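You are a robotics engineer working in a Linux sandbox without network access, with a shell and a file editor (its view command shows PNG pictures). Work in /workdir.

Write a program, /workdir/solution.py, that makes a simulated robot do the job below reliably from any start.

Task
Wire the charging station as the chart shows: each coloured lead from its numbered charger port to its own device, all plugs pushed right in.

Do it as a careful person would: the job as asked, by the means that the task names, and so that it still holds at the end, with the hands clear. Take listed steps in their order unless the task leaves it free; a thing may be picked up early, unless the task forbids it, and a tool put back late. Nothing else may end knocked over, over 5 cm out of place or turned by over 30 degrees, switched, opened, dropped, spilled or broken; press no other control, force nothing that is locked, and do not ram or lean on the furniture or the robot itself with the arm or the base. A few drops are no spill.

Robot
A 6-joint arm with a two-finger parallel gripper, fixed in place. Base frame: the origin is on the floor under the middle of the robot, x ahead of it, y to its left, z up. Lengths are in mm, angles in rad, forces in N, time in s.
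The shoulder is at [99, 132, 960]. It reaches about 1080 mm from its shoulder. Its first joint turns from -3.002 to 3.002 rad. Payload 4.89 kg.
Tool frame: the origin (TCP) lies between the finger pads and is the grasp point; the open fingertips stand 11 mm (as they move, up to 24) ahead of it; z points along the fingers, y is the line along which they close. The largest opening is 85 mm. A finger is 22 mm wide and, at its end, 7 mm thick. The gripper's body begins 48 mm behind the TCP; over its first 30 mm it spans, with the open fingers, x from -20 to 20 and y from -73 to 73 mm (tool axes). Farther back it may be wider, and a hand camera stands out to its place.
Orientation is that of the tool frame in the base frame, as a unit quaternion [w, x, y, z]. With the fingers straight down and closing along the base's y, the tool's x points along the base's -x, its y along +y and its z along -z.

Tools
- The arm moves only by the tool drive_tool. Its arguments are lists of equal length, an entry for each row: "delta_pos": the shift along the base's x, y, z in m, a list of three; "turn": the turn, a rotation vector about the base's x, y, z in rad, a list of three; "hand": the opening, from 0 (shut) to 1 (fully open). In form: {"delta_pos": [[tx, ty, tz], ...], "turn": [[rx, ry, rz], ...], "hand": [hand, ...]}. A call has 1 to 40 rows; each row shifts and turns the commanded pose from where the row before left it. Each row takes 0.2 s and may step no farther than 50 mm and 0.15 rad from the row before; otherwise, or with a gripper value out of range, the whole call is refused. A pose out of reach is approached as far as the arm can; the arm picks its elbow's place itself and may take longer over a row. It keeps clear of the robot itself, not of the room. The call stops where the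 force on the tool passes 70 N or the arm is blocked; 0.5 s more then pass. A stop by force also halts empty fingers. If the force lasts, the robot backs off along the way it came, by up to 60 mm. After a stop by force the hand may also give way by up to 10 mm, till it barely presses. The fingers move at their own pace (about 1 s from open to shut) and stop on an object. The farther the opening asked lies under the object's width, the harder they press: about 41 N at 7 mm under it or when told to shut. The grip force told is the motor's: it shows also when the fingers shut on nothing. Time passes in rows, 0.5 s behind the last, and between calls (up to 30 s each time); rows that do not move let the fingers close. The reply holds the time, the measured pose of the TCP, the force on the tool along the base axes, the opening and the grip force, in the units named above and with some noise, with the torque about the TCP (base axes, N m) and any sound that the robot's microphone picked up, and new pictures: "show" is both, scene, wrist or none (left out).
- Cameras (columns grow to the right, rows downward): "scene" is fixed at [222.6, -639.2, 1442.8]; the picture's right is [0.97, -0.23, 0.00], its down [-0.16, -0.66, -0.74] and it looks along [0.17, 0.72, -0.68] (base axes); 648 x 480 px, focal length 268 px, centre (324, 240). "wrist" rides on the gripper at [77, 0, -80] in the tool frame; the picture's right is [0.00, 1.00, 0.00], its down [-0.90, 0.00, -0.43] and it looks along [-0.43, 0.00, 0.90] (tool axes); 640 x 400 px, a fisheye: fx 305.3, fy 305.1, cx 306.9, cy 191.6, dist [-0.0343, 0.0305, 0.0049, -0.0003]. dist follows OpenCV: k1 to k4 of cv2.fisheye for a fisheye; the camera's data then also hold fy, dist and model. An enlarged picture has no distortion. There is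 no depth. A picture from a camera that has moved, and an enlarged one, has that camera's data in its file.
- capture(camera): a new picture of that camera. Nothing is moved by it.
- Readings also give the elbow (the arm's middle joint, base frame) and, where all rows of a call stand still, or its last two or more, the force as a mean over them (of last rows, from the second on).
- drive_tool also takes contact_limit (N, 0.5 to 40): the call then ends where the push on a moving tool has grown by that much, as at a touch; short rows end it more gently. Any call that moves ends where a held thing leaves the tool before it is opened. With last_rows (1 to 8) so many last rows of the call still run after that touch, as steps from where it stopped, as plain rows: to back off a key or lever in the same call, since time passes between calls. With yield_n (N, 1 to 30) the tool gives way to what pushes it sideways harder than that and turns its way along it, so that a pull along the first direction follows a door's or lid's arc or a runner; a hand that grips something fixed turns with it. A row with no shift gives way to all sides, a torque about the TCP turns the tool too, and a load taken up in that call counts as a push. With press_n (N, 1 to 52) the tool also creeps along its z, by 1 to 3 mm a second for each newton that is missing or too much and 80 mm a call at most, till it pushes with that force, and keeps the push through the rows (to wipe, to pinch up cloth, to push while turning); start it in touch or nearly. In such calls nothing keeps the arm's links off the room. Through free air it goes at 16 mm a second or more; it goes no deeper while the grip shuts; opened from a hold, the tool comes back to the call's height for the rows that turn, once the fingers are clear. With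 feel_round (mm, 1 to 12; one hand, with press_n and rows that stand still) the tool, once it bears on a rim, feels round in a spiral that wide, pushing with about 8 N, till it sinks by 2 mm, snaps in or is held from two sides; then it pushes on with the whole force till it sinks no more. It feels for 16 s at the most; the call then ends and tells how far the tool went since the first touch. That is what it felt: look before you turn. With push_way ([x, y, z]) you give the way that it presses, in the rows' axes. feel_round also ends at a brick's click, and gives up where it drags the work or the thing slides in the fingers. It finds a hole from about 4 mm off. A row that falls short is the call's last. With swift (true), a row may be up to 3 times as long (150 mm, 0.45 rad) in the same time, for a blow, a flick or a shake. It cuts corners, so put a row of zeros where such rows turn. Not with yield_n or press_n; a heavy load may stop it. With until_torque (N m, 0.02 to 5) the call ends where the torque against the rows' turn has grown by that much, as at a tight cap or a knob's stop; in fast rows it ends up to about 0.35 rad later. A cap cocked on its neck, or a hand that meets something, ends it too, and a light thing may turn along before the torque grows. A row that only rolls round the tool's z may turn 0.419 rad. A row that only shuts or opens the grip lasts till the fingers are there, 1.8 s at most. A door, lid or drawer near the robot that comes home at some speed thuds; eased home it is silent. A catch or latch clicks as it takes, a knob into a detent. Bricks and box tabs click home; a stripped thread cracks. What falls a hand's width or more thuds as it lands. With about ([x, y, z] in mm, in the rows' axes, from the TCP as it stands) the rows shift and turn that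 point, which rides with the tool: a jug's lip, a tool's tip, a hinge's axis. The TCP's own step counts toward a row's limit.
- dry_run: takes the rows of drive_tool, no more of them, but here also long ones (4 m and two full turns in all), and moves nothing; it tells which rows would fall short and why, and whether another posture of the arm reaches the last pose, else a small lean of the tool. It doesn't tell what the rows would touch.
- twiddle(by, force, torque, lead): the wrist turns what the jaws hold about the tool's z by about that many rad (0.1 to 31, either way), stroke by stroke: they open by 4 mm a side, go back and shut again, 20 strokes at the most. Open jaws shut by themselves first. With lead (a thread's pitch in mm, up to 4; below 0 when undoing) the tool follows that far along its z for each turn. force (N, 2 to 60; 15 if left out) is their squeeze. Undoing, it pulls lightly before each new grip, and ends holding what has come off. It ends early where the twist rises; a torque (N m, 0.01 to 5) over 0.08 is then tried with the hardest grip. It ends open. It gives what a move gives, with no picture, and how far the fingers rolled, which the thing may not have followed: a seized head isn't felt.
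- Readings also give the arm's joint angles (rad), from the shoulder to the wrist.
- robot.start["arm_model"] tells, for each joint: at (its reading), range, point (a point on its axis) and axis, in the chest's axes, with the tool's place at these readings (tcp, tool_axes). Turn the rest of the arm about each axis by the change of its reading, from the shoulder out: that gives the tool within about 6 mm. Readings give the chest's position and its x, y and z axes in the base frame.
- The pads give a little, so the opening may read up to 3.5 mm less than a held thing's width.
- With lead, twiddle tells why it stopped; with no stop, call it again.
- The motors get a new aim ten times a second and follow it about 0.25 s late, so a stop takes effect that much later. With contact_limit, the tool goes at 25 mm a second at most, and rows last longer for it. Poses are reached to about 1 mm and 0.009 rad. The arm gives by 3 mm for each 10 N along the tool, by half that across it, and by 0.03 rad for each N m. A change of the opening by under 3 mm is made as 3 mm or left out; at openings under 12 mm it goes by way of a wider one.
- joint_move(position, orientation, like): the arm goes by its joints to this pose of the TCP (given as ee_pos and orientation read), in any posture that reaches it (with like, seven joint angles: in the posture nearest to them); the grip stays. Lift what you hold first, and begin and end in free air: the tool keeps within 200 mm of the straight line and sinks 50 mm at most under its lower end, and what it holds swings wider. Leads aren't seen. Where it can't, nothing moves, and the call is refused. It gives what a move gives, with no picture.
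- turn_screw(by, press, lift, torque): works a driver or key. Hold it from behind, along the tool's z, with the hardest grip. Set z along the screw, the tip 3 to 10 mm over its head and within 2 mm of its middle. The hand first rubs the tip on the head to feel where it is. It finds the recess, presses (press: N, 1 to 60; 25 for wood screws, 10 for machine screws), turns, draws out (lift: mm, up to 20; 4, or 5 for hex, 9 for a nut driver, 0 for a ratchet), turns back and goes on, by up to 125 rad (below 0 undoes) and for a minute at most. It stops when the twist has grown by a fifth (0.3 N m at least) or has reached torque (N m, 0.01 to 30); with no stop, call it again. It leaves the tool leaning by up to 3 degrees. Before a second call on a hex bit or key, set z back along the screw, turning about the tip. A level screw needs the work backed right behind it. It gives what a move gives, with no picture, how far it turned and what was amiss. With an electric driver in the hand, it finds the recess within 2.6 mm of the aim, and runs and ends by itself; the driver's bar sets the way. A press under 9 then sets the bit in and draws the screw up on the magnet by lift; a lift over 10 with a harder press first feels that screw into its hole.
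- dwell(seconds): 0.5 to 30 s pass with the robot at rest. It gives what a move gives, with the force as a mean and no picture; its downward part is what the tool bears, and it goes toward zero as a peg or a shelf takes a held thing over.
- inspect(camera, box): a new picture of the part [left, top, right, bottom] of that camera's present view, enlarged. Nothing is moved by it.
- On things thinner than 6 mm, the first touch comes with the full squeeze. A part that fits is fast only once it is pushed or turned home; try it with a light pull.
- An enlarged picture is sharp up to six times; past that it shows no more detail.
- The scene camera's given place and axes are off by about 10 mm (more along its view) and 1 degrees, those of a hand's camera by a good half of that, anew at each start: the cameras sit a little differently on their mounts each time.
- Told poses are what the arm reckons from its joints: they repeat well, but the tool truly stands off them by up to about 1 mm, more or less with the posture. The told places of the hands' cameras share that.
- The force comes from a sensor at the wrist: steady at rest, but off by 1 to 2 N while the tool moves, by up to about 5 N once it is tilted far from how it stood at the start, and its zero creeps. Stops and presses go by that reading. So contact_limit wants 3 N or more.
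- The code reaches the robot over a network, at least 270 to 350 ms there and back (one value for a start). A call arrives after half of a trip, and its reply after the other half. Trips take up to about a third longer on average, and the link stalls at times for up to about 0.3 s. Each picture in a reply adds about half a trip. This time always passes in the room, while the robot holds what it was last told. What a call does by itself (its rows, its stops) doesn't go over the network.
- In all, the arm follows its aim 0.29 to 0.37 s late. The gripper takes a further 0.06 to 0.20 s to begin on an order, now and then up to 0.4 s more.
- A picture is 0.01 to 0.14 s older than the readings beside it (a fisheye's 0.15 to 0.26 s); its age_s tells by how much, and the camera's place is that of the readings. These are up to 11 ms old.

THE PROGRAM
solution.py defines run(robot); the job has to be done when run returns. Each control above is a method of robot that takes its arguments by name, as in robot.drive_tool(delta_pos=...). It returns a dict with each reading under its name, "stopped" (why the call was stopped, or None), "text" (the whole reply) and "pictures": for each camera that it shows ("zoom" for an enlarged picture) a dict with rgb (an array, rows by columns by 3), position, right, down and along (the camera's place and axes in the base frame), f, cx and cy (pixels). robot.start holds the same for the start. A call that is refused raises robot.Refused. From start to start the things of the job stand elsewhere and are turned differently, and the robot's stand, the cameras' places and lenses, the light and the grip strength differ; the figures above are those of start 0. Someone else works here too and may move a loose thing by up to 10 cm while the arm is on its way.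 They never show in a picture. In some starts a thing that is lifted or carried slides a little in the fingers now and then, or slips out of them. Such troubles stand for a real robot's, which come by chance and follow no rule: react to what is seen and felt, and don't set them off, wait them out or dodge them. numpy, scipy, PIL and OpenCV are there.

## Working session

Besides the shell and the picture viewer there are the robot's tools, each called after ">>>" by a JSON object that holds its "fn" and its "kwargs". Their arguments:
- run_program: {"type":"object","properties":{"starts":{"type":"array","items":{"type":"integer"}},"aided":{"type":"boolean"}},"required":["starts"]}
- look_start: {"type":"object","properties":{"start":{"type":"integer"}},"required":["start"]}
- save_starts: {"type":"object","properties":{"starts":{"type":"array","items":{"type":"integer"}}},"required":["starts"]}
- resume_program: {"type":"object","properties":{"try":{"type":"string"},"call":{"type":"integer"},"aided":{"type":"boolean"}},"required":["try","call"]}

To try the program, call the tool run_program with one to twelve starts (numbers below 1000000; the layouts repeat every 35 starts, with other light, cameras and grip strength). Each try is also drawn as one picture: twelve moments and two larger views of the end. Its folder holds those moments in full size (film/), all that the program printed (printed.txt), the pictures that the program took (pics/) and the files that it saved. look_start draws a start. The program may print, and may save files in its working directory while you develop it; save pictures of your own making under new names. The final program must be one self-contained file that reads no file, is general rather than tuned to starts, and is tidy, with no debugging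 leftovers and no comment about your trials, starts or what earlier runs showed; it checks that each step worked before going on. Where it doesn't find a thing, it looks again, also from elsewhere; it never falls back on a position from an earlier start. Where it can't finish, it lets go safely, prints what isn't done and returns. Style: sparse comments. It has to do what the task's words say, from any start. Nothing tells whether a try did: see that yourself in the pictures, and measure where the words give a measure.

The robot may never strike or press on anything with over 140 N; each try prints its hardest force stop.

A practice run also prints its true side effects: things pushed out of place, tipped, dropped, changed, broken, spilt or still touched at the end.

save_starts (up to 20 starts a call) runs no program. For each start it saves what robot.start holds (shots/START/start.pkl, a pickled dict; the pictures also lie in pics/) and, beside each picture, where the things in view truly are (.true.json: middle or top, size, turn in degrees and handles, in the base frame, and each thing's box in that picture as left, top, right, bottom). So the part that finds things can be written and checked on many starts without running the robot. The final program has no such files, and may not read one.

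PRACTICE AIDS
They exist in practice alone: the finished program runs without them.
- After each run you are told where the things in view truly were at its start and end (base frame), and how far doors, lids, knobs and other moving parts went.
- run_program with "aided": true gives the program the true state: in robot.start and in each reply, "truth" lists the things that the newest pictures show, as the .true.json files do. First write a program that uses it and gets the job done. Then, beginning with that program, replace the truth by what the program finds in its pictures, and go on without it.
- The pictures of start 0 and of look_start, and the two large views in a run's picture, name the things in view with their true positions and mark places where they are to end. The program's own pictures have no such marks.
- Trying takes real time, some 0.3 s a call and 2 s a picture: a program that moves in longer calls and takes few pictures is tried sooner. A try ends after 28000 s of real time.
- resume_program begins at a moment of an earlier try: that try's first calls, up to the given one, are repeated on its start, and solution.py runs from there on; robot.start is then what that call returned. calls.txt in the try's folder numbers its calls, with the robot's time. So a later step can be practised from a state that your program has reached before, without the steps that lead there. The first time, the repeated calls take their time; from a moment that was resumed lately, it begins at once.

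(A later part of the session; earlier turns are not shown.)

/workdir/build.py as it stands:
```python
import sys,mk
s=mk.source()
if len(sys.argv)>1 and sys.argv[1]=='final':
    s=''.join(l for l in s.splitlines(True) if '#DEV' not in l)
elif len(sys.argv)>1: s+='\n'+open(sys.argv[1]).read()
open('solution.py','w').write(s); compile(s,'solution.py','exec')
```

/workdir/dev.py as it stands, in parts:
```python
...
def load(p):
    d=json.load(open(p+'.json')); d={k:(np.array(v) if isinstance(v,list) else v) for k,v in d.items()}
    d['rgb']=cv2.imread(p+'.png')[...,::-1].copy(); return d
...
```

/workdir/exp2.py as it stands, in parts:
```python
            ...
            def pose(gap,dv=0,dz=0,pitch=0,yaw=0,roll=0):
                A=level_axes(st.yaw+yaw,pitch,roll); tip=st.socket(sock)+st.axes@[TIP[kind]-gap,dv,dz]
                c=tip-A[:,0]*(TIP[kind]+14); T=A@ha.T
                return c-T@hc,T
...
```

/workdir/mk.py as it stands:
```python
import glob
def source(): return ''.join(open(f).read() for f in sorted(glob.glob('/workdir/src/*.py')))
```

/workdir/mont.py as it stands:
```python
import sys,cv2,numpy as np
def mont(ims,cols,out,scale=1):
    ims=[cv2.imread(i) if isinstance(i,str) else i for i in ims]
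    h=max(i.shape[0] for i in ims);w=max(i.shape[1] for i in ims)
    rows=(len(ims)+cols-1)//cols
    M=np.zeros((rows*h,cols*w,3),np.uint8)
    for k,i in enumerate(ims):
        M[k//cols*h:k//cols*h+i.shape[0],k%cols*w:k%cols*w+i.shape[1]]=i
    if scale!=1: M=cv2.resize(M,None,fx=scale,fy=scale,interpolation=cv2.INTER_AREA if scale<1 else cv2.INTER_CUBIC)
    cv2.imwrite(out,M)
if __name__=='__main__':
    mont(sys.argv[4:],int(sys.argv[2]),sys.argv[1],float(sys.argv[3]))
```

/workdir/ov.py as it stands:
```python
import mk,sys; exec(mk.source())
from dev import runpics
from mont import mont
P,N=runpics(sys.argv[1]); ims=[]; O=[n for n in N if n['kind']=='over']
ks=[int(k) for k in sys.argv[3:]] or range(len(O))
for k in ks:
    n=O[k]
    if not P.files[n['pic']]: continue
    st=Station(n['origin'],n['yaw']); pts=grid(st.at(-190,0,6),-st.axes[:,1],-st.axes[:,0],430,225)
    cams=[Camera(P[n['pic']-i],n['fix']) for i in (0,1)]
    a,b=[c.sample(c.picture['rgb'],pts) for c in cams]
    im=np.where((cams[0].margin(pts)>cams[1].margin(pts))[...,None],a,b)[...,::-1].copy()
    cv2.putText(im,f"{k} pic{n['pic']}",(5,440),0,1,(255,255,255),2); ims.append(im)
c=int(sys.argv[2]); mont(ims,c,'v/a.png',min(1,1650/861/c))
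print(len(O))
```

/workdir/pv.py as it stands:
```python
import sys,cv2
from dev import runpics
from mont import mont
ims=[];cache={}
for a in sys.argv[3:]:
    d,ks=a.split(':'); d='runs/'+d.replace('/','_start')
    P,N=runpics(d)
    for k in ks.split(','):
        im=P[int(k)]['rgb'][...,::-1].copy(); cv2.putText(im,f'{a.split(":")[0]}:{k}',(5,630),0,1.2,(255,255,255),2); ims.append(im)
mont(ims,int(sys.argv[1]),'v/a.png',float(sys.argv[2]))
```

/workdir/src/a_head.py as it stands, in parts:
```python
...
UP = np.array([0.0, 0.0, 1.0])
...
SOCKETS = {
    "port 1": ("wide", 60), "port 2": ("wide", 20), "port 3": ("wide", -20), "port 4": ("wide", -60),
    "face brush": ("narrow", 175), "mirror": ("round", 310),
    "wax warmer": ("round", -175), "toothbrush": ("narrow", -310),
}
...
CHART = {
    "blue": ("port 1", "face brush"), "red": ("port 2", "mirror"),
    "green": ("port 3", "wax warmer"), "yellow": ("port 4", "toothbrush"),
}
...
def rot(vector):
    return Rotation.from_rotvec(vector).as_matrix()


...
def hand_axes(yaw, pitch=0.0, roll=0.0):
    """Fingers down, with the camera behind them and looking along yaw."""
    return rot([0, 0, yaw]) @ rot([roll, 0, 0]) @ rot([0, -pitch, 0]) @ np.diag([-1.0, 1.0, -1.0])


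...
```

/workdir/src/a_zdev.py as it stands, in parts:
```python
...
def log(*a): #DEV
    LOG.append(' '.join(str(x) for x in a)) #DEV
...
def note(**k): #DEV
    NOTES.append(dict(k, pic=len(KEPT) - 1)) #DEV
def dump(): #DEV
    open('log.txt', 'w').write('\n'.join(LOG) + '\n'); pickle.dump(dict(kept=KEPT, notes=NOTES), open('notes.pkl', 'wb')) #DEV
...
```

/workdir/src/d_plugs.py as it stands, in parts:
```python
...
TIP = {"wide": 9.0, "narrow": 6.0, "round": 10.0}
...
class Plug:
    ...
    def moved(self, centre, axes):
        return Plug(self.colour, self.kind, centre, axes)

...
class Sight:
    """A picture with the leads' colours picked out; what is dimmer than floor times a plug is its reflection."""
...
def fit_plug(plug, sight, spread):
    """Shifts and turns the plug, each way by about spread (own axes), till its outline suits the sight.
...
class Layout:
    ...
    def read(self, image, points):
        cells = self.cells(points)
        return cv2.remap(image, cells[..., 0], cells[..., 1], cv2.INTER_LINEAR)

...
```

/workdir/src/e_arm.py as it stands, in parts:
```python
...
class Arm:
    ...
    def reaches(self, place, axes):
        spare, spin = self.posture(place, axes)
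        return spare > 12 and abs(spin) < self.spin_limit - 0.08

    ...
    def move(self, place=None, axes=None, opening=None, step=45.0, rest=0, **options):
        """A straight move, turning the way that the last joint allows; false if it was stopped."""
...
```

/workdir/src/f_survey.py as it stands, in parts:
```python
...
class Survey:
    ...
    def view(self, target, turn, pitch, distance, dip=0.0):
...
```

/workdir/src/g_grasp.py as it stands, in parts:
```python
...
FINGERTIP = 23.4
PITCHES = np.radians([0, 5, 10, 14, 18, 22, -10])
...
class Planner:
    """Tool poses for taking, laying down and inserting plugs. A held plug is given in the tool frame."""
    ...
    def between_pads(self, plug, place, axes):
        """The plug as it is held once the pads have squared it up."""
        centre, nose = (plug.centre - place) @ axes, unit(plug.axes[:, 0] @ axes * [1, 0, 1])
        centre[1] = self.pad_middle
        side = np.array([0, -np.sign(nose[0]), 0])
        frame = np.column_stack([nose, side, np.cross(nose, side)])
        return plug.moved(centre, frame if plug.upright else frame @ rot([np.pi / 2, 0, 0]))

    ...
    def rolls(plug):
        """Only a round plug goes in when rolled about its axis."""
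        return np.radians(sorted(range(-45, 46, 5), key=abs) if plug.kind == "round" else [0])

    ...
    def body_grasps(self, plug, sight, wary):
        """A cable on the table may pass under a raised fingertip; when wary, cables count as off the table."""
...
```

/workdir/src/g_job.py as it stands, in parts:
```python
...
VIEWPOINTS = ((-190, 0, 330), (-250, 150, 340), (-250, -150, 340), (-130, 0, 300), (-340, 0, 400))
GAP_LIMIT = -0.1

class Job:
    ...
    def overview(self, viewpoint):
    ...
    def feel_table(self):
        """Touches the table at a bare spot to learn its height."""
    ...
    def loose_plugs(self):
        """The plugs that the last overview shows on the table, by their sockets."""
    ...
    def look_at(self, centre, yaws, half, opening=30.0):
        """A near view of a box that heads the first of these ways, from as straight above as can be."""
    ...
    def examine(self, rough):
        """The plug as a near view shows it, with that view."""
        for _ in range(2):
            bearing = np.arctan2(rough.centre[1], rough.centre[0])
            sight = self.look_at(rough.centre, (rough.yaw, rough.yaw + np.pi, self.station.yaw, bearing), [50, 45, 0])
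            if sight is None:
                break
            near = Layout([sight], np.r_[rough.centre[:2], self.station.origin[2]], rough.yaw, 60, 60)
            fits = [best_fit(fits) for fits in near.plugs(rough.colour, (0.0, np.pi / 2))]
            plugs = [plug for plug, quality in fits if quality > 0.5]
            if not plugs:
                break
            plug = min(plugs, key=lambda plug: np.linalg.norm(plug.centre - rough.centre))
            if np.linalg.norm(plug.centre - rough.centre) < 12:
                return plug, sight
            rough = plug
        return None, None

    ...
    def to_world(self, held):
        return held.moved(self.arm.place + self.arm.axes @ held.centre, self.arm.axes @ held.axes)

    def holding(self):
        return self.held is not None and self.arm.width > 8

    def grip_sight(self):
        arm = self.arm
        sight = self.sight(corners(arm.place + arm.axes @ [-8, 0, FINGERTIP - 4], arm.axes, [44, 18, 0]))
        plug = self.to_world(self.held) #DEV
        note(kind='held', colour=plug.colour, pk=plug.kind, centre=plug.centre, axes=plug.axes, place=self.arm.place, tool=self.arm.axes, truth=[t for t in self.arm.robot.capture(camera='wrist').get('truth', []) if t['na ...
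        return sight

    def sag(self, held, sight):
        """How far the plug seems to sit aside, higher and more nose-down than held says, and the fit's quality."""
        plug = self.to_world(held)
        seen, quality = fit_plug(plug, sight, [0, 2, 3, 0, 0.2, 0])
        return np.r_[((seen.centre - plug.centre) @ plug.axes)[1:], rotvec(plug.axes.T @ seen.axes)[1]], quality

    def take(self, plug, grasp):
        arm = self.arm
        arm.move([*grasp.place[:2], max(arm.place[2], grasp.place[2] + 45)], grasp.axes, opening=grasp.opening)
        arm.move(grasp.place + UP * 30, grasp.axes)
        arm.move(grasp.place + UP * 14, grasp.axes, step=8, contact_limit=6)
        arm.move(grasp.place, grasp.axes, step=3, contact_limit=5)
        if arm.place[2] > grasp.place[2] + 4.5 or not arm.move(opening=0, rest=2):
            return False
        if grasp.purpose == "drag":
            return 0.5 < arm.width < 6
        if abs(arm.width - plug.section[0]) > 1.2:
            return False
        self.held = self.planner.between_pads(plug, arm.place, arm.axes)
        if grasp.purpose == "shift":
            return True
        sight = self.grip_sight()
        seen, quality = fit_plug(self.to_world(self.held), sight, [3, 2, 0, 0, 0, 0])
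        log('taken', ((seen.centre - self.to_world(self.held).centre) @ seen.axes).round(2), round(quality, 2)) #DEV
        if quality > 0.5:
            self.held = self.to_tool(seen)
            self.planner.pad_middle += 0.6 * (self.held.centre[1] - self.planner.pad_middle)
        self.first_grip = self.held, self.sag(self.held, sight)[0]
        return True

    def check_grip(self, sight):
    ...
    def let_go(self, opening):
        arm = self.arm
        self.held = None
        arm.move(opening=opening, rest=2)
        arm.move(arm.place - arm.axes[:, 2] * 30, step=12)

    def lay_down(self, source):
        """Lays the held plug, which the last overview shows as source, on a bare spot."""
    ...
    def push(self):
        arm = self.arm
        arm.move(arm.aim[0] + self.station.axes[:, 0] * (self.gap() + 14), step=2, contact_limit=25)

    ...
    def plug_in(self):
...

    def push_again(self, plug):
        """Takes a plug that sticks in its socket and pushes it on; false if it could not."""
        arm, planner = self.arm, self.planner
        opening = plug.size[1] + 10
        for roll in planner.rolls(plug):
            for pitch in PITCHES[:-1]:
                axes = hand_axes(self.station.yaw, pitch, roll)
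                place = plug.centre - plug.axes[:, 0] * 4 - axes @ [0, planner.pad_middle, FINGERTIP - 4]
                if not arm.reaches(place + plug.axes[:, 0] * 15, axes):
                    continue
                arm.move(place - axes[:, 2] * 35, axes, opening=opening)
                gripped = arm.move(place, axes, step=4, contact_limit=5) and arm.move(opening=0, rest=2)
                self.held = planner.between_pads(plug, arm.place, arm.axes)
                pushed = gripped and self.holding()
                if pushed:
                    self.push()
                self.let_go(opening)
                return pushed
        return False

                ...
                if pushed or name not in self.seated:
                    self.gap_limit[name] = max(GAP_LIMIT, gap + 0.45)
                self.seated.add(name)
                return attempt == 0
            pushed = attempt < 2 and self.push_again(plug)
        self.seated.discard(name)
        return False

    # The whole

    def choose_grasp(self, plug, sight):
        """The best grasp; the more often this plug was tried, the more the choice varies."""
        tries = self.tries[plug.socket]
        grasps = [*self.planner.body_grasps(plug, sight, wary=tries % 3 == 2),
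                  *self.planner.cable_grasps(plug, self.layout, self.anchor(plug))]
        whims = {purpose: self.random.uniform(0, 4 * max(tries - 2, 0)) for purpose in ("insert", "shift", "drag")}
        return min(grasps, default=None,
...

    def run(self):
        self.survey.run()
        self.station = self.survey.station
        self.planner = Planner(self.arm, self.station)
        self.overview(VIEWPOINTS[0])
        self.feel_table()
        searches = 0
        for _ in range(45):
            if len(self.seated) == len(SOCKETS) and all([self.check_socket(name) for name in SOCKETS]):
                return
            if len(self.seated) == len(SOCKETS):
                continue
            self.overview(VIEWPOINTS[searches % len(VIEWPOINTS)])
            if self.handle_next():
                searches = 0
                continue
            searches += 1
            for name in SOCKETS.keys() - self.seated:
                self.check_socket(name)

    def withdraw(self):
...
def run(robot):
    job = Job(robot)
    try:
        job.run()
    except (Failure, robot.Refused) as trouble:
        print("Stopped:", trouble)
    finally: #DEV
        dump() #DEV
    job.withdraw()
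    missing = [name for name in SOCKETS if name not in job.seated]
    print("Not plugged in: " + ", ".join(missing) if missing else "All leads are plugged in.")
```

```bash
cd /workdir && awk '/^GRASP/{g++} (g==12||g==13||g==15){print}' runs/013_start27/log.txt | grep -v "^spot\|^ORDER\|^LOOSE\|^near" | sed "s/'push_way.*\]}/}/; s/the force on the tool changed by as much as was asked; the commanded pose now lies on the row's line/contact/; s/{}  \[\]//" | cut -c1-200 | grep -v "85.1\|85.0"
```

```text
GRASP port 3 0.0 insert [-3.  -0.7 19.4] 28.0 None
move [557.1 343.1 823.1] [-0.4  0.3 -0.1] [-0.001  0.002 -0.002] [ 0.4 -0.6 -0.6] 27.3 
move [557.5 343.1 795. ] [ 0.1  0.3 -0.2] [-0.002  0.003 -0.002] [ 0.3 -1.  -0.8] 27.3 
move [557.5 342.9 779. ] [ 0.1  0.1 -0.2] [-0.002  0.003 -0.002] [-0.1 -0.8 -0.4] 27.3 {'contact_limit': 6}  []
move [557.9 342.9 767.1] [0.5 0.1 1.9] [-0.003  0.001 -0.002] [-0.4 -0.4  1. ] 27.3 {'contact_limit': 5} stopped in row 5: contact, as far along as the tool got []
move [558.2 343.1 769. ] [0.3 0.1 1.9] [-0.001 -0.003  0.   ] [ 0.  -1.2  4.2] 19.2 
PIC 71
taken [ 0.09  1.09 -0.  ] 0.92
move [546.2 338.9 821.8] [-0.6 -0.2 -2.2] [ 0.002  0.004 -0.   ] [ 0.4  2.4 -0.6] 18.3 
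move [638.7 379.6 826.4] [ 0.2  0.7 -0.1] [0.002 0.002 0.002] [ 0.9 -0.9  0. ] 18.3 
move [638.5 378.4 803.4] [-0.1 -0.5 -0.1] [-0.001  0.003 -0.   ] [ 0.6 -2.2  1.4] 18.3 
move [654.3 379.4 791. ] [-0.3  0.4 -0.5] [-0.002  0.005 -0.002] [ 0.1 -0.1 -0.9] 18.3 
PIC 72
grip -0.5 -1.0 3.3 0.79
mark 0.33 [-0.   -0.41 -0.11]
move [661.1 379.4 792.1] [ 0.1 -0.1 -0.5] [ 0. -0. -0.] [-0.  -0.8 -0.4] 18.3 
move [668.5 380.1 792.4] [-19.4   0.6  -0.2] [-0.002  0.012  0.001] [-4.  -0.1  0.1] 3.3 {'contact_limit': 25} stopped in row 10: contact, as far along as the tool got []
PUSH port 3 push 0 gap 5.8 [ 7.5  0.6 -0.2] False
LOST
move [669.3 379.8 792.5] [ 0.8 -0.4  0.1] [ 0.004 -0.009 -0.   ] [-1.7  0.1 -0. ] 27.9 
move [671.7 379.4 822.1] [ 0.6 -0.4 -0.3] [ 0.005 -0.007 -0.   ] [ 0.4 -0.2 -1.2] 28.5 
move [672.3 378.9 830.2] [ 0.6 -0.5 -0.1] [ 0.004 -0.009 -0.   ] [ 0.8  0.1 -1. ] 28.5 
move [ 499.1  400.3 1070.4] [ 0.4 -0.3  0.1] [ 0.002 -0.008 -0.   ] [ 0.6 -0.  -1.5] 85.2 
PIC 73
PIC 74
move [655.8 371.8 822.5] [ 0.8 -0.6 -0.9] [-0.    -0.009 -0.003] [ 0.2  0.4 -0.6] 30.0 
PIC 75
GRASP port 3 0.0 insert [-3.  -1.4 19.4] 28.0 None
move [659.8 374.3 822.4] [ 0.1 -0.1 -0.1] [ 0.002 -0.008 -0.002] [-0.3 -0.3 -0.7] 27.3 
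move [660.1 374.3 795.1] [ 0.4 -0.1 -0.1] [ 0.002 -0.008 -0.002] [ 0.4  0.1 -0.5] 27.3 
move [660.  374.2 778.8] [ 0.3 -0.2 -0.4] [ 0.002 -0.008 -0.002] [-0.1  0.1 -0.2] 27.3 {'contact_limit': 6}  []
move [660.4 374.4 767.1] [0.6 0.  1.9] [ 0.001 -0.011 -0.002] [-1.1 -0.2  3.8] 27.3 {'contact_limit': 5}  []
move [661.1 374.1 767.8] [ 0.7 -0.3  0.7] [-0.003 -0.004 -0.002] [-0.3 -1.7  5.2] 18.9 
PIC 76
taken [ 0.44  0.31 -0.  ] 0.74
move [649.1 372.2 820.8] [-0.1 -0.6 -2. ] [0. 0. 0.] [ 0.2  0.1 -0.8] 18.9 
move [639.1 380.  826.1] [0.4 0.9 0.8] [0.001 0.001 0.001] [ 0.4 -0.1 -0.2] 18.9 
move [638.4 379.8 802.5] [-0.3  0.7  0.2] [0.001 0.001 0.001] [ 0.8 -0.8  0. ] 18.9 
move [654.6 379.7 790.3] [-0.1  0.6  0. ] [0.    0.003 0.001] [-0.3  0.7  0.4] 18.3 
PIC 77
grip -0.1 0.3 -1.4 0.87
mark 0.45 [-0.    3.6  -0.37]
move [659.8 379.4 790. ] [ 0.1  0.1 -0.3] [0.    0.003 0.001] [-0.7  1.6 -1.8] 18.9 
move [665.3 379.9 788.6] [-21.4   0.6  -1.7] [0.001 0.017 0.002] [-1.3  0.1 -0.3] 18.3 {'contact_limit': 25} stopped in row 9: contact, as far along as the tool got []
PUSH port 3 push 0 gap 7.8 [ 5.6  0.6 -1.7] False
move [656.3 378.9 790.6] [ 1.2 -1.   2. ] [ 0.006 -0.015 -0.001] [ 0.5 -0.1 -0.5] 18.3 
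move [653.9 379.4 790.1] [-0.8  0.1 -0.2] [-0.002 -0.002  0.002] [ 1.  0. -1.] 18.3 
move [654.9 379.6 790.2] [ 0.2  0.3 -0.1] [-0.002 -0.002 -0.007] [ 0.1 -0.  -0.4] 18.3 
PIC 78
grip 0.3 -2.1 6.5 0.59
mark 0.44 [-0.    3.84  0.13]
move [663.3 379.  792.4] [ 0.8  0.1 -0.1] [-0.003  0.006 -0.006] [ 0.4  0.1 -0.8] 18.3 
move [662.1 378.9 792.5] [-0.3 -0.  -0. ] [-0.001 -0.003  0.003] [ 0.8  0.2 -1. ] 18.3 
move [665.2 378.8 793. ] [-0.5 -0.1  0.5] [ 0.002 -0.004  0.003] [-0.3  0.  -0.3] 18.3 {'contact_limit': 5}  []
move [676.6 376.7 802.2] [10.8 -2.1  9.7] [-0.036  0.052  0.016] [-7.5  0.3 -0.8] 3.3 {'press_n': 24, 'feel_round': 6, } stopped in row 4: it sank and bears again, or is held from two sides; the comma
move [677.5 377.2 802.3] [-13.3   0.5   0.1] [-0.002  0.014  0.002] [-5.9 -1.6  2.6] 3.3 {'contact_limit': 25} stopped in row 7: contact, as far along as the tool got []
PUSH port 3 feel 0 gap -0.4 [15.  -1.7  9.8] True
LOST
move [676.5 377.2 802.5] [-1.   0.   0.2] [0. 0. 0.] [-0.4  0.2 -0.5] 27.6 
move [682.7 378.1 830.9] [ 1.3 -0.3 -1.2] [ 0.007 -0.017  0.002] [ 0.4 -0.5 -0.7] 27.6 
move [ 499.2  400.4 1070.7] [ 0.4 -0.2  0.4] [-0.001 -0.005 -0.007] [ 0.6 -0.4 -1. ] 84.9 
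PIC 79
PIC 80
move [531.3 299.2 823.8] [ 0.4 -0.5  0.4] [-0.006 -0.001 -0.004] [-0.1 -0.2 -0.5] 30.0 
PIC 81
GRASP port 4 0.0 insert [-3.  -1.8 19.4] 28.0 None
move [617.6 341.1 823.6] [-0.2 -0.1  0.3] [-0.001  0.002  0.001] [ 0.4 -0.6 -0.5] 26.7 
move [617.7 341.  795. ] [-0.1 -0.2 -0.2] [-0.001  0.002  0.001] [ 0.1 -0.  -0.5] 26.7 
move [618.2 341.3 779.6] [0.4 0.1 0.4] [-0.001  0.002  0.001] [ 0.1 -0.1 -0.4] 26.7 {'contact_limit': 6}  []
move [618.9 340.8 767.6] [ 1.1 -0.4  2.4] [-0.004 -0.001  0.001] [ 0.3 -1.1  3.9] 27.3 {'contact_limit': 5}  []
move [618.  341.2 767.9] [-0.8  0.4  0.3] [-0.004 -0.001  0.   ] [ 0.2 -1.9  4.2] 18.3 
PIC 87
taken [-1.3  -0.63 -0.  ] 0.77
move [605.  342.5 821.1] [-1.   0.7 -1.8] [0. 0. 0.] [ 0.6 -0.4  0.1] 18.3 
move [639.6 339.1 824.8] [ 0.2 -0.5 -0.6] [0.006 0.004 0.002] [-0.2  0.1  0.3] 18.3 
move [639.7 339.3 802. ] [ 0.3 -0.3 -0.4] [0.004 0.003 0.002] [ 0.7 -0.4  0.6] 18.3 
move [655.  339.2 789.7] [-0.4 -0.4 -0.7] [0.004 0.003 0.002] [ 0.2 -0.1  0.3] 18.3 
move [655.6 339.8 790.6] [0.2 0.2 0.2] [-0.002  0.002  0.002] [ 0.4 -0.1 -0.1] 18.3 
PIC 88
grip -0.0 1.6 -1.5 0.83
mark 0.67 [ 0.   -0.27 -0.1 ]
move [660.2 339.3 789.2] [ 0.3 -0.1  0.5] [-0.001 -0.004  0.001] [-0.6 -0.4 -1.1] 18.3 
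move [670.1 338.3 789.1] [-16.5  -1.1   0.4] [-0.007  0.005 -0.002] [-2.7 -2.  -0.3] 18.9 {'contact_limit': 25} stopped in row 12: contact, as far along as the tool got []
PUSH port 4 push 0 gap 2.9 [10.2 -1.1  0.4] False
move [654.4 337.5 788.5] [-0.5 -0.8 -0.6] [ 0.001 -0.002 -0.004] [-2.1 -2.3  0.5] 18.3 {} stopped in row 5: the held thing left the tool; the commanded pose is now the measured one []
move [654.6 338.1 788.2] [-0.2 -1.5 -0.5] [-0.002  0.003 -0.003] [-3.7 -4.7 -0.5] 18.3 
move [654.3 338.6 788.6] [-0.6 -1.  -0.1] [-0.005  0.004 -0.002] [-3.7 -5.2 -0.8] 18.9 
move [654.3 339.3 788.4] [-0.6 -0.3 -0.3] [-0.004 -0.003 -0.003] [-7.  -9.5 -0.3] 18.3 
PIC 89
grip -0.1 8.1 -28.5 0.5
set down [629. 341. 746.] -45 39
move [655.3 341.7 812.4] [ 1.1  2.3 -2.9] [ 0.004 -0.006  0.004] [-2.  -1.6 -2.5] 18.3 
move [622.  340.3 816. ] [1.1 0.5 3.6] [-0.    -0.007  0.005] [ 0.6 -0.4 -0.1] 3.3 
move [622.  340.2 816. ] [ 0.1 -0.1  0. ] [0. 0. 0.] [ 0.6 -0.3 -0.4] 11.1 
move [606.8 340.3 841.8] [-0.7  0.2 -0.4] [0. 0. 0.] [ 1.2 -0.6 -0.6] 11.1 
move [ 498.8  400.2 1070. ] [ 0.  -0.3 -0.3] [ 0.     0.006 -0.   ] [ 0.1 -0.7 -0.6] 84.9 
PIC 90
PIC 91
move [661.6 374.  823.5] [-0.2 -0.1 -0.4] [0.    0.012 0.002] [ 0.4 -0.1 -0.5] 30.0 
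PIC 92
```

```bash
cd /workdir && python3 pv.py 5 0.42 013/27:70,71,72,75,76,77,78,82,83,88,89,45,53,62,136
```

```text
(no output)
```

View /workdir/v/a.png

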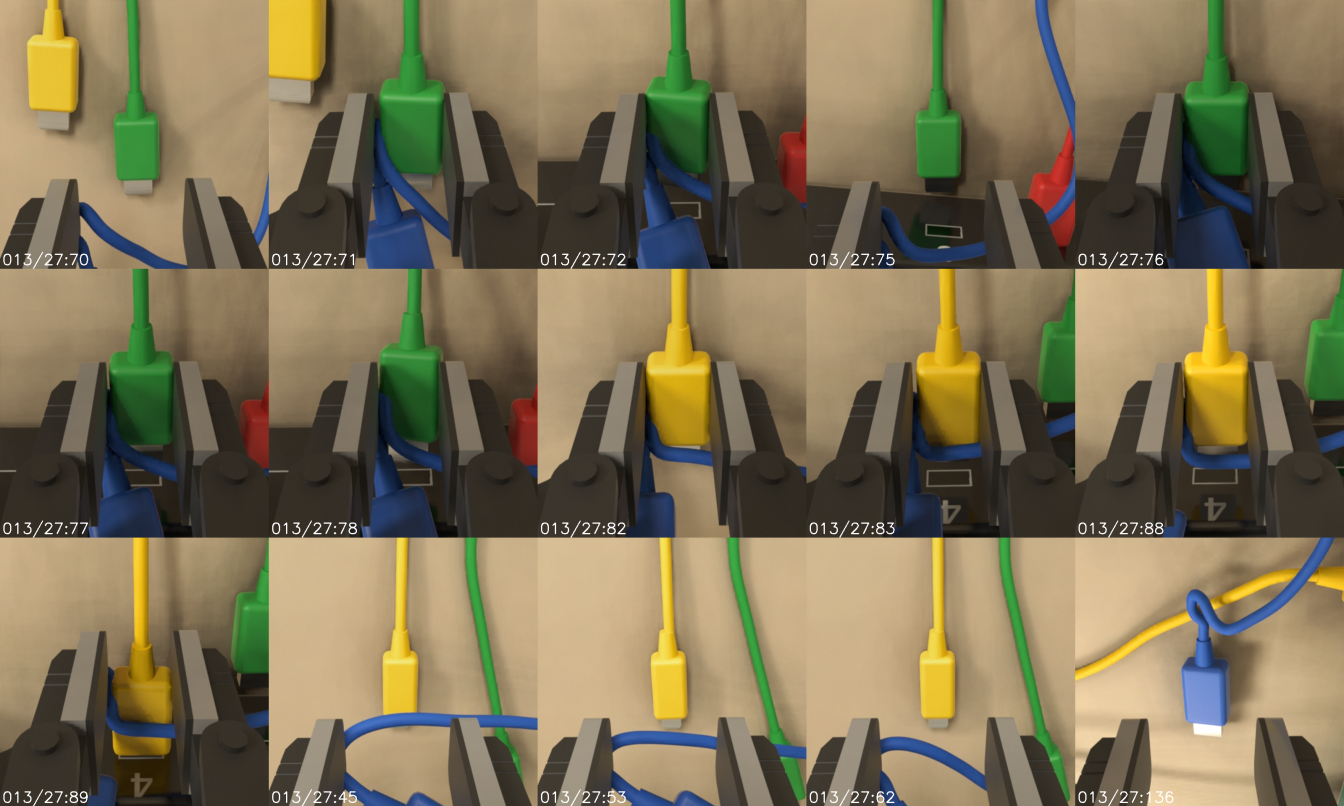

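```bash
cd /workdir && python3 - <<'E'
p='src/g_job.py'; s=open(p).read()
def rep(a,b):
    global s
    assert s.count(a)==1,a
    s=s.replace(a,b)
rep("GAP_LIMIT = -0.1","GAP_LIMIT = 0.1")
a=s.index("    def push_again("); b=s.index("    # The whole")
s=s[:a]+'''    def push_again(self, plug, anew):
        """Takes a plug that sticks in its socket and pushes it on, or draws it out and plugs it in anew."""
        arm, planner = self.arm, self.planner
        opening = plug.size[1] + 10
        poses = ((plug.centre - plug.axes[:, 0] * 4 - axes @ [0, planner.pad_middle, FINGERTIP - 4], axes)
                 for axes in (hand_axes(self.station.yaw, pitch, roll)
                              for roll in planner.rolls(plug) for pitch in PITCHES[:-1]))
        place, axes = next((pose for pose in poses if arm.reaches(pose[0] + plug.axes[:, 0] * 15, pose[1])), (None, None))
        if place is None:
            return False
        arm.move(place - axes[:, 2] * 35, axes, opening=opening)
        gripped = (arm.move(place, axes, step=4, contact_limit=5) and arm.move(opening=0, rest=2)
                   and abs(arm.width - plug.size[1]) < 2.5)
        if gripped:
            self.held = planner.between_pads(plug, arm.place, arm.axes)
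            if anew:
                arm.move(arm.place - plug.axes[:, 0] * (TIP[plug.kind] + 12), step=4, rest=1)
                self.note_grip()
                if not self.plug_in() and self.holding():
                    self.lay_down(self.to_world(self.held))
                    return False
            else:
                self.push()
        self.let_go(opening)
        return gripped

    def in_socket(self, name, sight):
        """The plug fitted as sitting in this socket, how far it stands out, and the fit's quality."""
        home = self.home(name)
        sight = Sight(sight.camera, self.survey.gains, floor=0.55)
        plug, quality = home, 0.0
        for roll in Planner.rolls(home)[::3]:
            guess = home.moved(home.centre, home.axes @ rot([roll, 0, 0]))
            plug, quality = max((plug, quality), fit_plug(guess, sight, [5, 1, 0, 0, 0, 0.03]), key=lambda fit: fit[1])
            if quality > 0.9:
                break
        ahead, aside, _ = (plug.centre - home.centre) @ self.station.axes
        return plug, -ahead, quality * (-TIP[home.kind] < ahead < 3 and abs(aside) < 3)

    def check_socket(self, name):
        """Looks whether the plug is right in, and pushes it on if it is not; true if it was."""
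        centre = self.home(name).centre - self.station.axes[:, 0] * 8
        for pushes in range(4):
            sight = self.look_at(centre, [self.station.yaw], [36, 24, 0], opening=40)
            plug, gap, quality = self.in_socket(name, sight) if sight else (None, 0.0, 0.0)
            log('CHECK', name, 'gap', round(gap, 2), '[]', round(quality, 2)) #DEV
            note(kind='check', name=name) #DEV
            if quality < 0.65:
                break
            if gap < (1.1 if pushes else self.gap_limit[name]):
                if pushes or name not in self.seated:
                    self.gap_limit[name] = max(GAP_LIMIT, gap + 0.5)
                self.seated.add(name)
                return pushes == 0
            if pushes == 3 or not self.push_again(plug, anew=pushes == 2):
                break
        self.seated.discard(name)
        return False

'''+s[b:]
rep("""        if grasp.purpose == "shift":
            return True
        sight = self.grip_sight()
""","""        if grasp.purpose == "insert":
            self.note_grip()
        return True

    def note_grip(self):
        sight = self.grip_sight()
""")
rep("""self.sag(self.held, sight)[0]
        return True
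""","""self.sag(self.held, sight)[0]
""")
rep('''        """The plug as a near view shows it, with that view."""''','''        """The plug as a near view shows it on the table, with that view."""''')
rep("""            plugs = [plug for plug, quality in fits if quality > 0.5]
            if not plugs:
                break
            plug = min(plugs, key=lambda plug: np.linalg.norm(plug.centre - rough.centre))
""","""            plug, quality = min((fit for fit in fits if fit[1] > 0.5), default=(None, 0.0),
                                key=lambda fit: np.linalg.norm(fit[0].centre - rough.centre))
            for name in CHART[rough.colour]:
                near_home = np.linalg.norm((self.home(name).centre - (plug or rough).centre)[:2]) < 30
                if near_home and self.in_socket(name, sight)[2] > max(quality, 0.65):
                    log('IN SOCKET', name) #DEV
                    self.check_socket(name)
                    return None, None
            if plug is None:
                break
""")
open(p,'w').write(s)
E
python3 build.py; python3 ov.py runs/013_start15 3 0 1 2 3 4 5
```

```text
9
```

View /workdir/v/a.png

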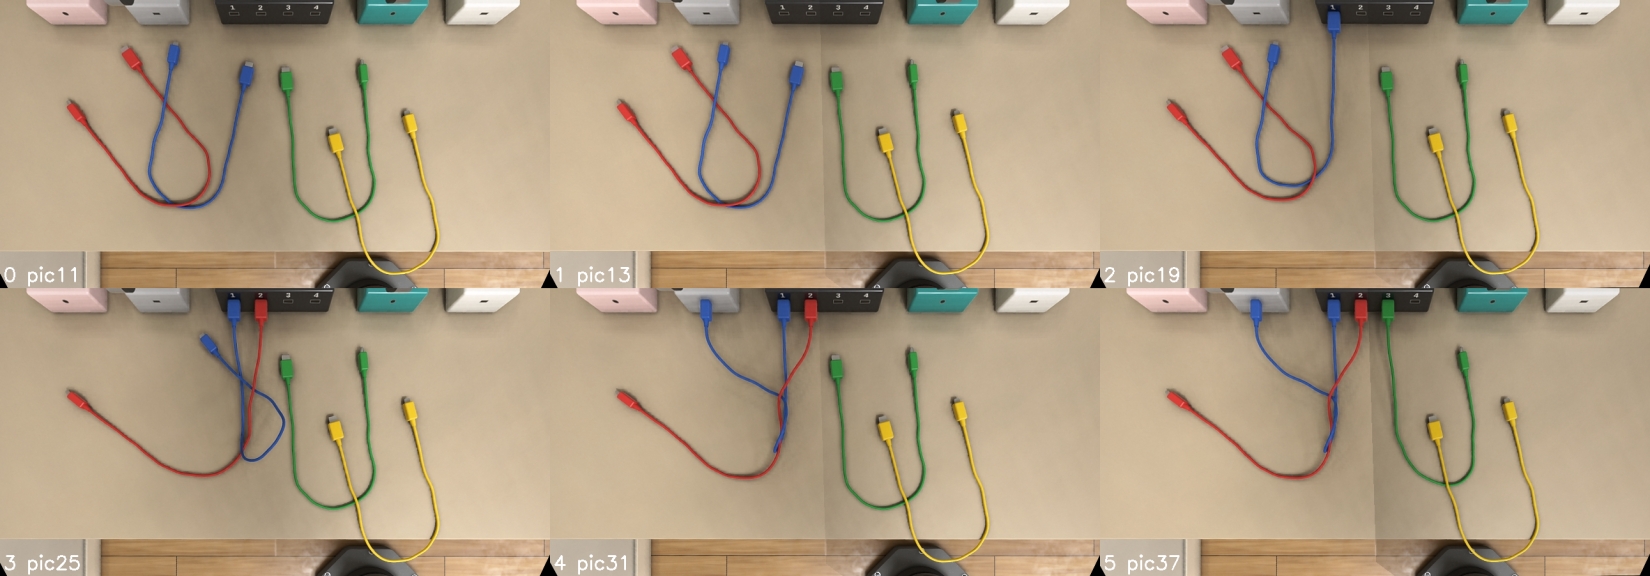

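```bash
cd /workdir && python3 - <<'E'
p='src/g_job.py'; s=open(p).read()
def rep(a,b):
    global s
    assert s.count(a)==1,a
    s=s.replace(a,b)
rep("""    def run(self):
        self.survey.run()
""","""    def prepare(self):
        self.survey.run()
""")
rep("""        self.feel_table()
        searches = 0
""","""        self.feel_table()

    def wire(self):
        searches = 0
""")
rep("        job.run()\n","        job.prepare()\n        job.wire()\n")
open(p,'w').write(s)
E
cat > exp3.py <<'E'
def tumble(job, name, roll):
    arm=job.arm
    job.overview(VIEWPOINTS[0]); loose=job.loose_plugs()
    if name not in loose: return
    plug,sight=job.examine(loose[name])
    if plug is None: return
    g=min(job.planner.body_grasps(plug,sight,False),key=lambda g:g.cost,default=None)
    if g is None or not job.take(plug,g): job.let_go(30); return
    arm.move(arm.place+UP*105-job.station.axes[:,0]*25,step=25)
    up=arm.aim
    axes=rot(plug.axes[:,0]*roll)@arm.axes
    if arm.reaches(arm.place,axes): arm.move(None,axes,rest=1)
    job.held=None; arm.move(opening=45,rest=5); arm.move(up[0]+UP*30,up[1])
    t=[(t['name'],t['middle'],t.get('turn')) for t in arm.robot.capture(camera='wrist').get('truth',[]) if t['name']==f'{plug.colour} {plug.kind} plug']
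    log('TUMBLED',name,round(np.degrees(plug.yaw)-90),t)
def run(robot):
    job=Job(robot)
    try:
        job.prepare()
        for name,roll in (('port 4',-1.7),('port 3',-1.7),('port 1',-1.5),('toothbrush',-1.5),('port 2',-1.7)):
            tumble(job,name,roll)
        job.wire()
    finally: dump()
    job.withdraw(); print(sorted(set(SOCKETS)-job.seated))
E
python3 build.py exp3.py; python3 -c "
import json,glob
print(json.load(open(glob.glob('shots/0/**/*wrist*.true.json',recursive=True)[0]))[1])" | cut -c1-300
```

```text
Traceback (most recent call last):
  File "<string>", line 3, in <module>
    print(json.load(open(glob.glob('shots/0/**/*wrist*.true.json',recursive=True)[0]))[1])
          ~~~~~~~~~~~~~~~~~~~~~~~~~~~~~~~~~~~~~~~~~~~~~~~~~~~~~~~~~~~~~~~~~~~~~~~~~~~~^^^
KeyError: 1
```

>>> {"fn": "run_program", "kwargs": {"starts": [17,22,28], "aided": true}}

```text
start 17: the program crashed; ended at 79 s after 44 calls; force stops 0; side effects: none; picture: runs/014_start17/film.png
truly, at the start (base frame, mm): red lead middle [788.0, 51.0, 743.0]; red wide plug middle [870.0, -73.0, 745.0], turned -123.0 degrees; red round plug middle [935.0, 27.0, 746.0], turned -123.0 degrees; blue lead middle [684.0, -76.0, 743.0]; blue wide plug middle [730.0, -218.0, 745.0], turned -138.0 degrees; blue narrow plug middle [818.0, -137.0, 745.0], turned -138.0 degrees; yellow lead middle [545.0, -261.0, 743.0]; yellow wide plug middle [678.0, -332.0, 745.0], turned -140.0 degrees; yellow narrow plug middle [579.0, -402.0, 745.0], turned -139.0 degrees; green lead middle [588.0, -231.0, 743.0]; green wide plug middle [725.0, -289.0, 745.0], turned -138.0 degrees; green round plug middle [636.0, -370.0, 746.0], turned -138.0 degrees; electric toothbrush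 middle [644.0, -588.0, 890.0], turned -135.0 degrees
truly, at the end (base frame, mm): red lead middle [788.0, 51.0, 743.0]; red wide plug middle [870.0, -73.0, 745.0], turned -123.0 degrees; red round plug middle [935.0, 27.0, 746.0], turned -123.0 degrees; blue lead middle [684.0, -76.0, 743.0]; blue wide plug middle [730.0, -218.0, 745.0], turned -138.0 degrees; blue narrow plug middle [818.0, -137.0, 745.0], turned -138.0 degrees; yellow lead middle [545.0, -260.0, 743.0]; yellow wide plug middle [676.0, -333.0, 745.0], turned -145.0 degrees; yellow narrow plug middle [579.0, -402.0, 745.0], turned -139.0 degrees; green lead middle [588.0, -231.0, 743.0]; green wide plug middle [725.0, -289.0, 745.0], turned -138.0 degrees; green round plug middle [636.0, -370.0, 746.0], turned -138.0 degrees; electric toothbrush middle [644.0, -588.0, 890.0], turned -135.0 degrees; face brush middle [987.0, -245.0, 819.0], turned -135.0 degrees; wiring chart middle [957.0, -486.0, 905.0], turned -136.0 degrees
Traceback (most recent call last):
  File "solution.py", line 1462, in run
    tumble(job,name,roll)
    ~~~~~~^^^^^^^^^^^^^^^
  File "solution.py", line 1455, in tumble
    t=[(t['name'],t['middle'],t.get('turn')) for t in arm.robot.capture(camera='wrist').get('truth',[]) if t['name']==f'{plug.colour} {plug.kind} plug']
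                  ~^^^^^^^^^^
KeyError: 'middle'

start 22: the program crashed; ended at 99 s after 45 calls; force stops 1, the hardest at 492 N; side effects: cs blue lead a on the floor; cs blue lead b on the floor; pressed on the robot itself with the arm or base; pressed on dr beige table with the arm or base; pressed on cs hub with the arm or base; picture: runs/014_start22/film.png
truly, at the start (base frame, mm): red lead middle [823.0, 126.0, 743.0]; blue lead middle [649.0, -19.0, 743.0]; blue wide plug middle [743.0, -146.0, 745.0], turned -110.0 degrees; blue narrow plug middle [783.0, -32.0, 745.0], turned -110.0 degrees; yellow lead middle [479.0, -222.0, 743.0]; yellow wide plug middle [618.0, -275.0, 745.0], turned -135.0 degrees; yellow narrow plug middle [532.0, -359.0, 745.0], turned -135.0 degrees; green lead middle [530.0, -72.0, 743.0]; green wide plug middle [671.0, -117.0, 745.0], turned -132.0 degrees; green round plug middle [592.0, -207.0, 746.0], turned -132.0 degrees; electric toothbrush middle [609.0, -482.0, 890.0], turned -135.0 degrees; wiring chart middle [924.0, -388.0, 905.0], turned -134.0 degrees
truly, at the end (base frame, mm): red lead middle [823.0, 126.0, 743.0]; blue wide plug middle [304.0, 204.0, 5.0], turned -147.0 degrees; yellow lead middle [475.0, -227.0, 743.0]; yellow wide plug middle [568.0, -311.0, 745.0], turned -165.0 degrees; yellow narrow plug middle [532.0, -359.0, 745.0], turned -135.0 degrees; green lead middle [531.0, -65.0, 743.0]; green wide plug middle [686.0, -86.0, 745.0], turned -124.0 degrees; green round plug middle [592.0, -207.0, 746.0], turned -132.0 degrees
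Traceback (most recent call last):
  File "solution.py", line 1462, in run
    tumble(job,name,roll)
    ~~~~~~^^^^^^^^^^^^^^^
  File "solution.py", line 1455, in tumble
    t=[(t['name'],t['middle'],t.get('turn')) for t in arm.robot.capture(camera='wrist').get('truth',[]) if t['name']==f'{plug.colour} {plug.kind} plug']
                  ~^^^^^^^^^^
KeyError: 'middle'

start 28: the program crashed; ended at 86 s after 45 calls; force stops 0; side effects: none; picture: runs/014_start28/film.png
truly, at the start (base frame, mm): red lead middle [699.0, 33.0, 743.0]; red wide plug middle [757.0, -104.0, 745.0], turned -133.0 degrees; red round plug middle [839.0, -17.0, 746.0], turned -133.0 degrees; blue lead middle [590.0, -176.0, 743.0]; blue wide plug middle [697.0, -280.0, 745.0], turned -114.0 degrees; blue narrow plug middle [736.0, -167.0, 745.0], turned -108.0 degrees; yellow lead middle [364.0, -314.0, 743.0]; yellow wide plug middle [475.0, -412.0, 745.0], turned -155.0 degrees; yellow narrow plug middle [366.0, -461.0, 745.0], turned -155.0 degrees; green lead middle [489.0, -257.0, 744.0]; green wide plug middle [619.0, -303.0, 745.0], turned -134.0 degrees; green round plug middle [556.0, -397.0, 746.0], turned -135.0 degrees; face brush middle [881.0, -280.0, 819.0], turned -135.0 degrees
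truly, at the end (base frame, mm): red lead middle [699.0, 33.0, 743.0]; red wide plug middle [757.0, -104.0, 745.0], turned -133.0 degrees; red round plug middle [839.0, -17.0, 746.0], turned -133.0 degrees; blue lead middle [590.0, -176.0, 743.0]; blue wide plug middle [697.0, -280.0, 745.0], turned -114.0 degrees; blue narrow plug middle [736.0, -167.0, 745.0], turned -108.0 degrees; yellow lead middle [358.0, -316.0, 743.0]; yellow wide plug middle [407.0, -426.0, 745.0], turned 168.0 degrees; yellow narrow plug middle [366.0, -461.0, 745.0], turned -155.0 degrees; green lead middle [489.0, -257.0, 744.0]; green wide plug middle [619.0, -303.0, 745.0], turned -134.0 degrees; green round plug middle [556.0, -397.0, 746.0], turned -135.0 degrees; electric toothbrush middle [538.0, -623.0, 890.0], turned -135.0 degrees; wiring chart middle [873.0, -517.0, 905.0], turned -135.0 degrees; face brush middle [881.0, -280.0, 819.0], turned -135.0 degrees
Traceback (most recent call last):
  File "solution.py", line 1462, in run
    tumble(job,name,roll)
    ~~~~~~^^^^^^^^^^^^^^^
  File "solution.py", line 1455, in tumble
    t=[(t['name'],t['middle'],t.get('turn')) for t in arm.robot.capture(camera='wrist').get('truth',[]) if t['name']==f'{plug.colour} {plug.kind} plug']
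                  ~^^^^^^^^^^
KeyError: 'middle'
```

```bash
cd /workdir && tail -9 runs/014_start22/log.txt | cut -c1-260; tail -6 runs/014_start17/log.txt | cut -c1-200; tail -6 runs/014_start22/calls.txt; python3 -c "
import json,glob
d=json.load(open(glob.glob('shots/0/**/*wrist*.true.json',recursive=True)[0])); print(str(d)[:600])"
```

```text
move [627.7 240.8 779.6] [-0.3 -0.1 -0.1] [ 0.004 -0.     0.001] [-0.6  0.6  0.2] 27.6 {'contact_limit': 6}  []
move [627.5 240.8 765.2] [-0.6 -0.1 -0.5] [ 0.004 -0.     0.001] [-0.8  0.2  0.3] 27.6 {'contact_limit': 5}  []
move [627.5 240.8 765.4] [-0.6 -0.1 -0.3] [0.002 0.001 0.001] [-0.8  0.1  0.8] 17.8 {}  []
PIC 15
taken [ 0.18 -1.31  0.  ] 0.8
move [601.6 240.8 869.9] [-0.9  0.  -0.5] [0.002 0.001 0.001] [-0.7  0.1 -0.1] 17.8 {}  []
move [601.7 241.3 869.5] [-0.8  0.5 -0.9] [0.047 0.001 0.008] [-3.2 -3.2 -1.2] 17.8 {}  []
move [569.2 374.  821. ] [-32.5 132.7 -48.5] [ 0.001 -0.165  0.707] [-1.5 -7.4 -8.4] 11.9 {} stopped in row 3: the force on the tool passed its limit at 492 N (the readings are from after the stop); the commanded pose is now the measured one []
move [194.9 140.6 687.5] [-390.9 -166.8 -173.2] [ 0.929 -1.428 -1.293] [ 142.2 -208.2  283.1] 0.7 {} stopped in row 1: the arm was blocked; the commanded pose is now the measured one []
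move [713.3 243.9 765.7] [ 0.5  1.2 -0.2] [ 0.001 -0.002  0.   ] [ 0.6 -0.2  0.7] 18.0 {}  []
PIC 15
taken [-0.13 -2.1  -0.  ] 0.86
move [689.4 244.2 870.8] [1.1 0.1 0.1] [ 0.001 -0.002  0.   ] [ 0.1 -0.4 -0.1] 18.0 {}  []
move [689.4 244.  870.6] [ 1.2 -0.1 -0.1] [ 0.001 -0.002  0.   ] [-0.1 -0.2 -0.2] 44.8 {}  []
move [689.  243.5 900.4] [ 0.7 -0.5 -0.3] [ 0.001 -0.002  0.   ] [ 0.1 -0.3 -0.7] 44.8 {}  []
40 71.9 s capture
41 74.4 s drive_tool
42 78.4 s drive_tool
43 81.1 s drive_tool
44 86.6 s drive_tool
45 94.7 s capture
{'time_s': 0.0, 'things': [{'name': 'red lead', 'centre': [753.0, 42.0, 743.0], 'corners': [[675.0, 78.0, 742.0], [779.0, -85.0, 745.0], [872.0, -9.0, 746.0], [735.0, 122.0, 742.0]], 'top_z': 746.0, 'box': [261, 192, 387, 288]}, {'name': 'red wide plug', 'centre': [793.0, -101.0, 745.0], 'size': [18.0, 11.0, 47.0], 'yaw': -141.0, 'tilt': 90, 'foot_top_z': [740.0, 751.0], 'box': [242, 247, 263, 264]}, {'name': 'red round plug', 'centre': [886.0, -26.0, 746.0], 'size': [12.0, 12.0, 48.0], 'yaw': -141.0, 'tilt': 90, 'foot_top_z': [740.0, 752.0], 'box': [289, 287, 308, 301]}, {'name': 'blue lead',
```

View /workdir/runs/014_start22/film.png

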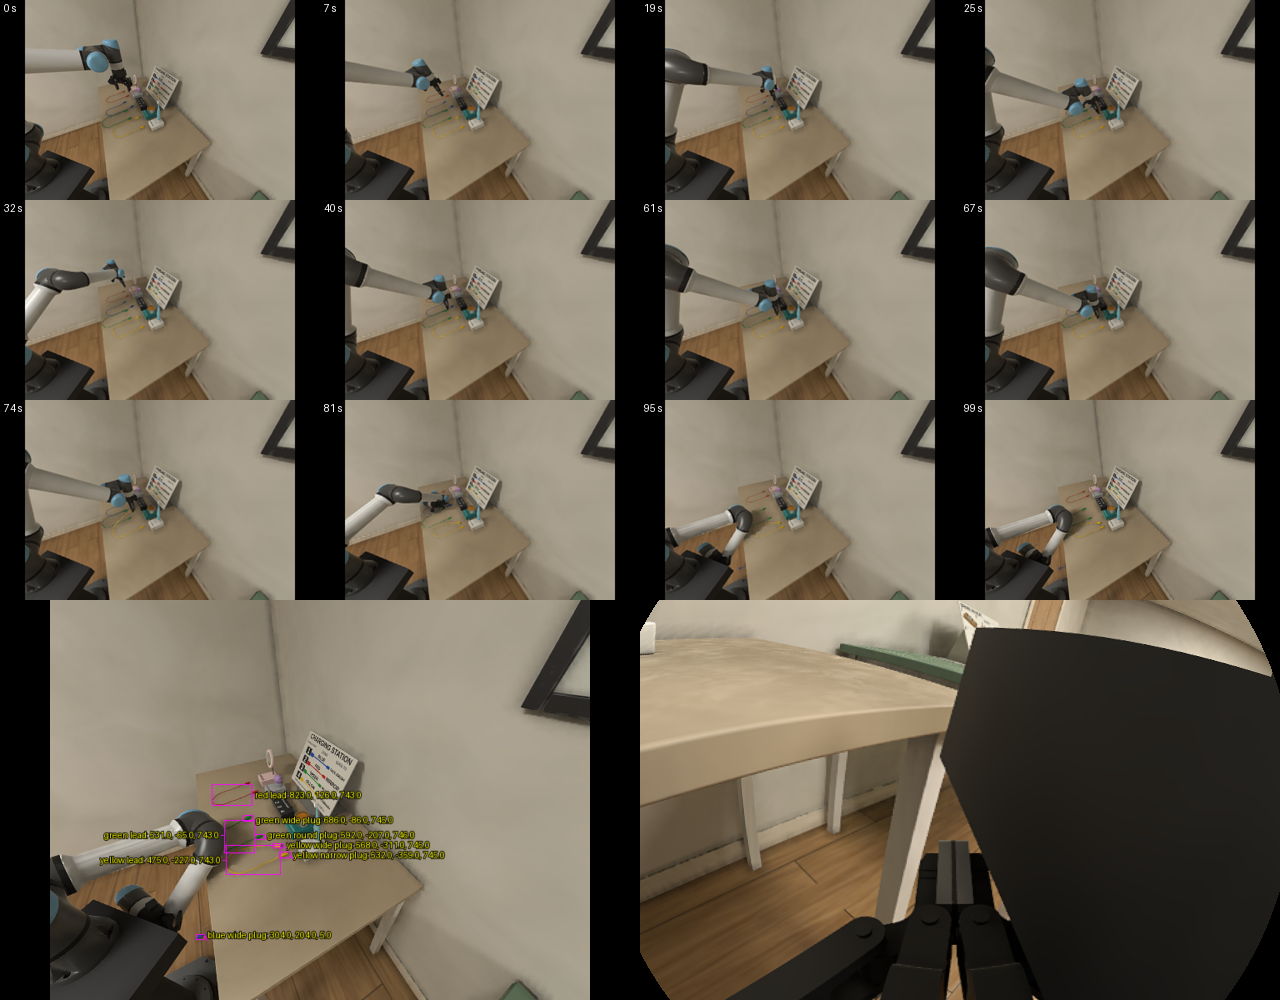

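```bash
cd /workdir && python3 - <<'E'
import json,glob,numpy as np,pickle
S=np.array([[1,-1,0],[1,1,0],[0,0,2**.5]])/2**.5
seen={}
for f in sorted(glob.glob('shots/0/**/*.true.json',recursive=True)):
    for t in json.load(open(f))['things']:
        if 'plug' in t['name'] or 'lead' in t['name']: continue
        seen[t['name']]=t
for n,t in seen.items(): print(n,(S@t['centre']).round() if 'centre' in t else '',{k:v for k,v in t.items() if k not in('name','centre','box')})
m=pickle.load(open('shots/0/start.pkl','rb'))['arm_model']; print(np.array(m['point']).round(),m['tcp'])
E
grep -h "^table" runs/010_start0/log.txt
```

```text
[[  60.    0.    0.]
 [ 100.  132.    0.]
 [ 100.  132.    0.]
 [  50.   10.  425.]
 [ 421. -101.  365.]
 [ 458.   21.  365.]
 [ 553.   -8.  265.]] [553.4, -7.6, 122.6]
table 740.3000000000001 [ 1.428  -0.7111 -8.3447  0.0073  0.0033  0.0124] [790.5 397.9 740.2] 0.53
```

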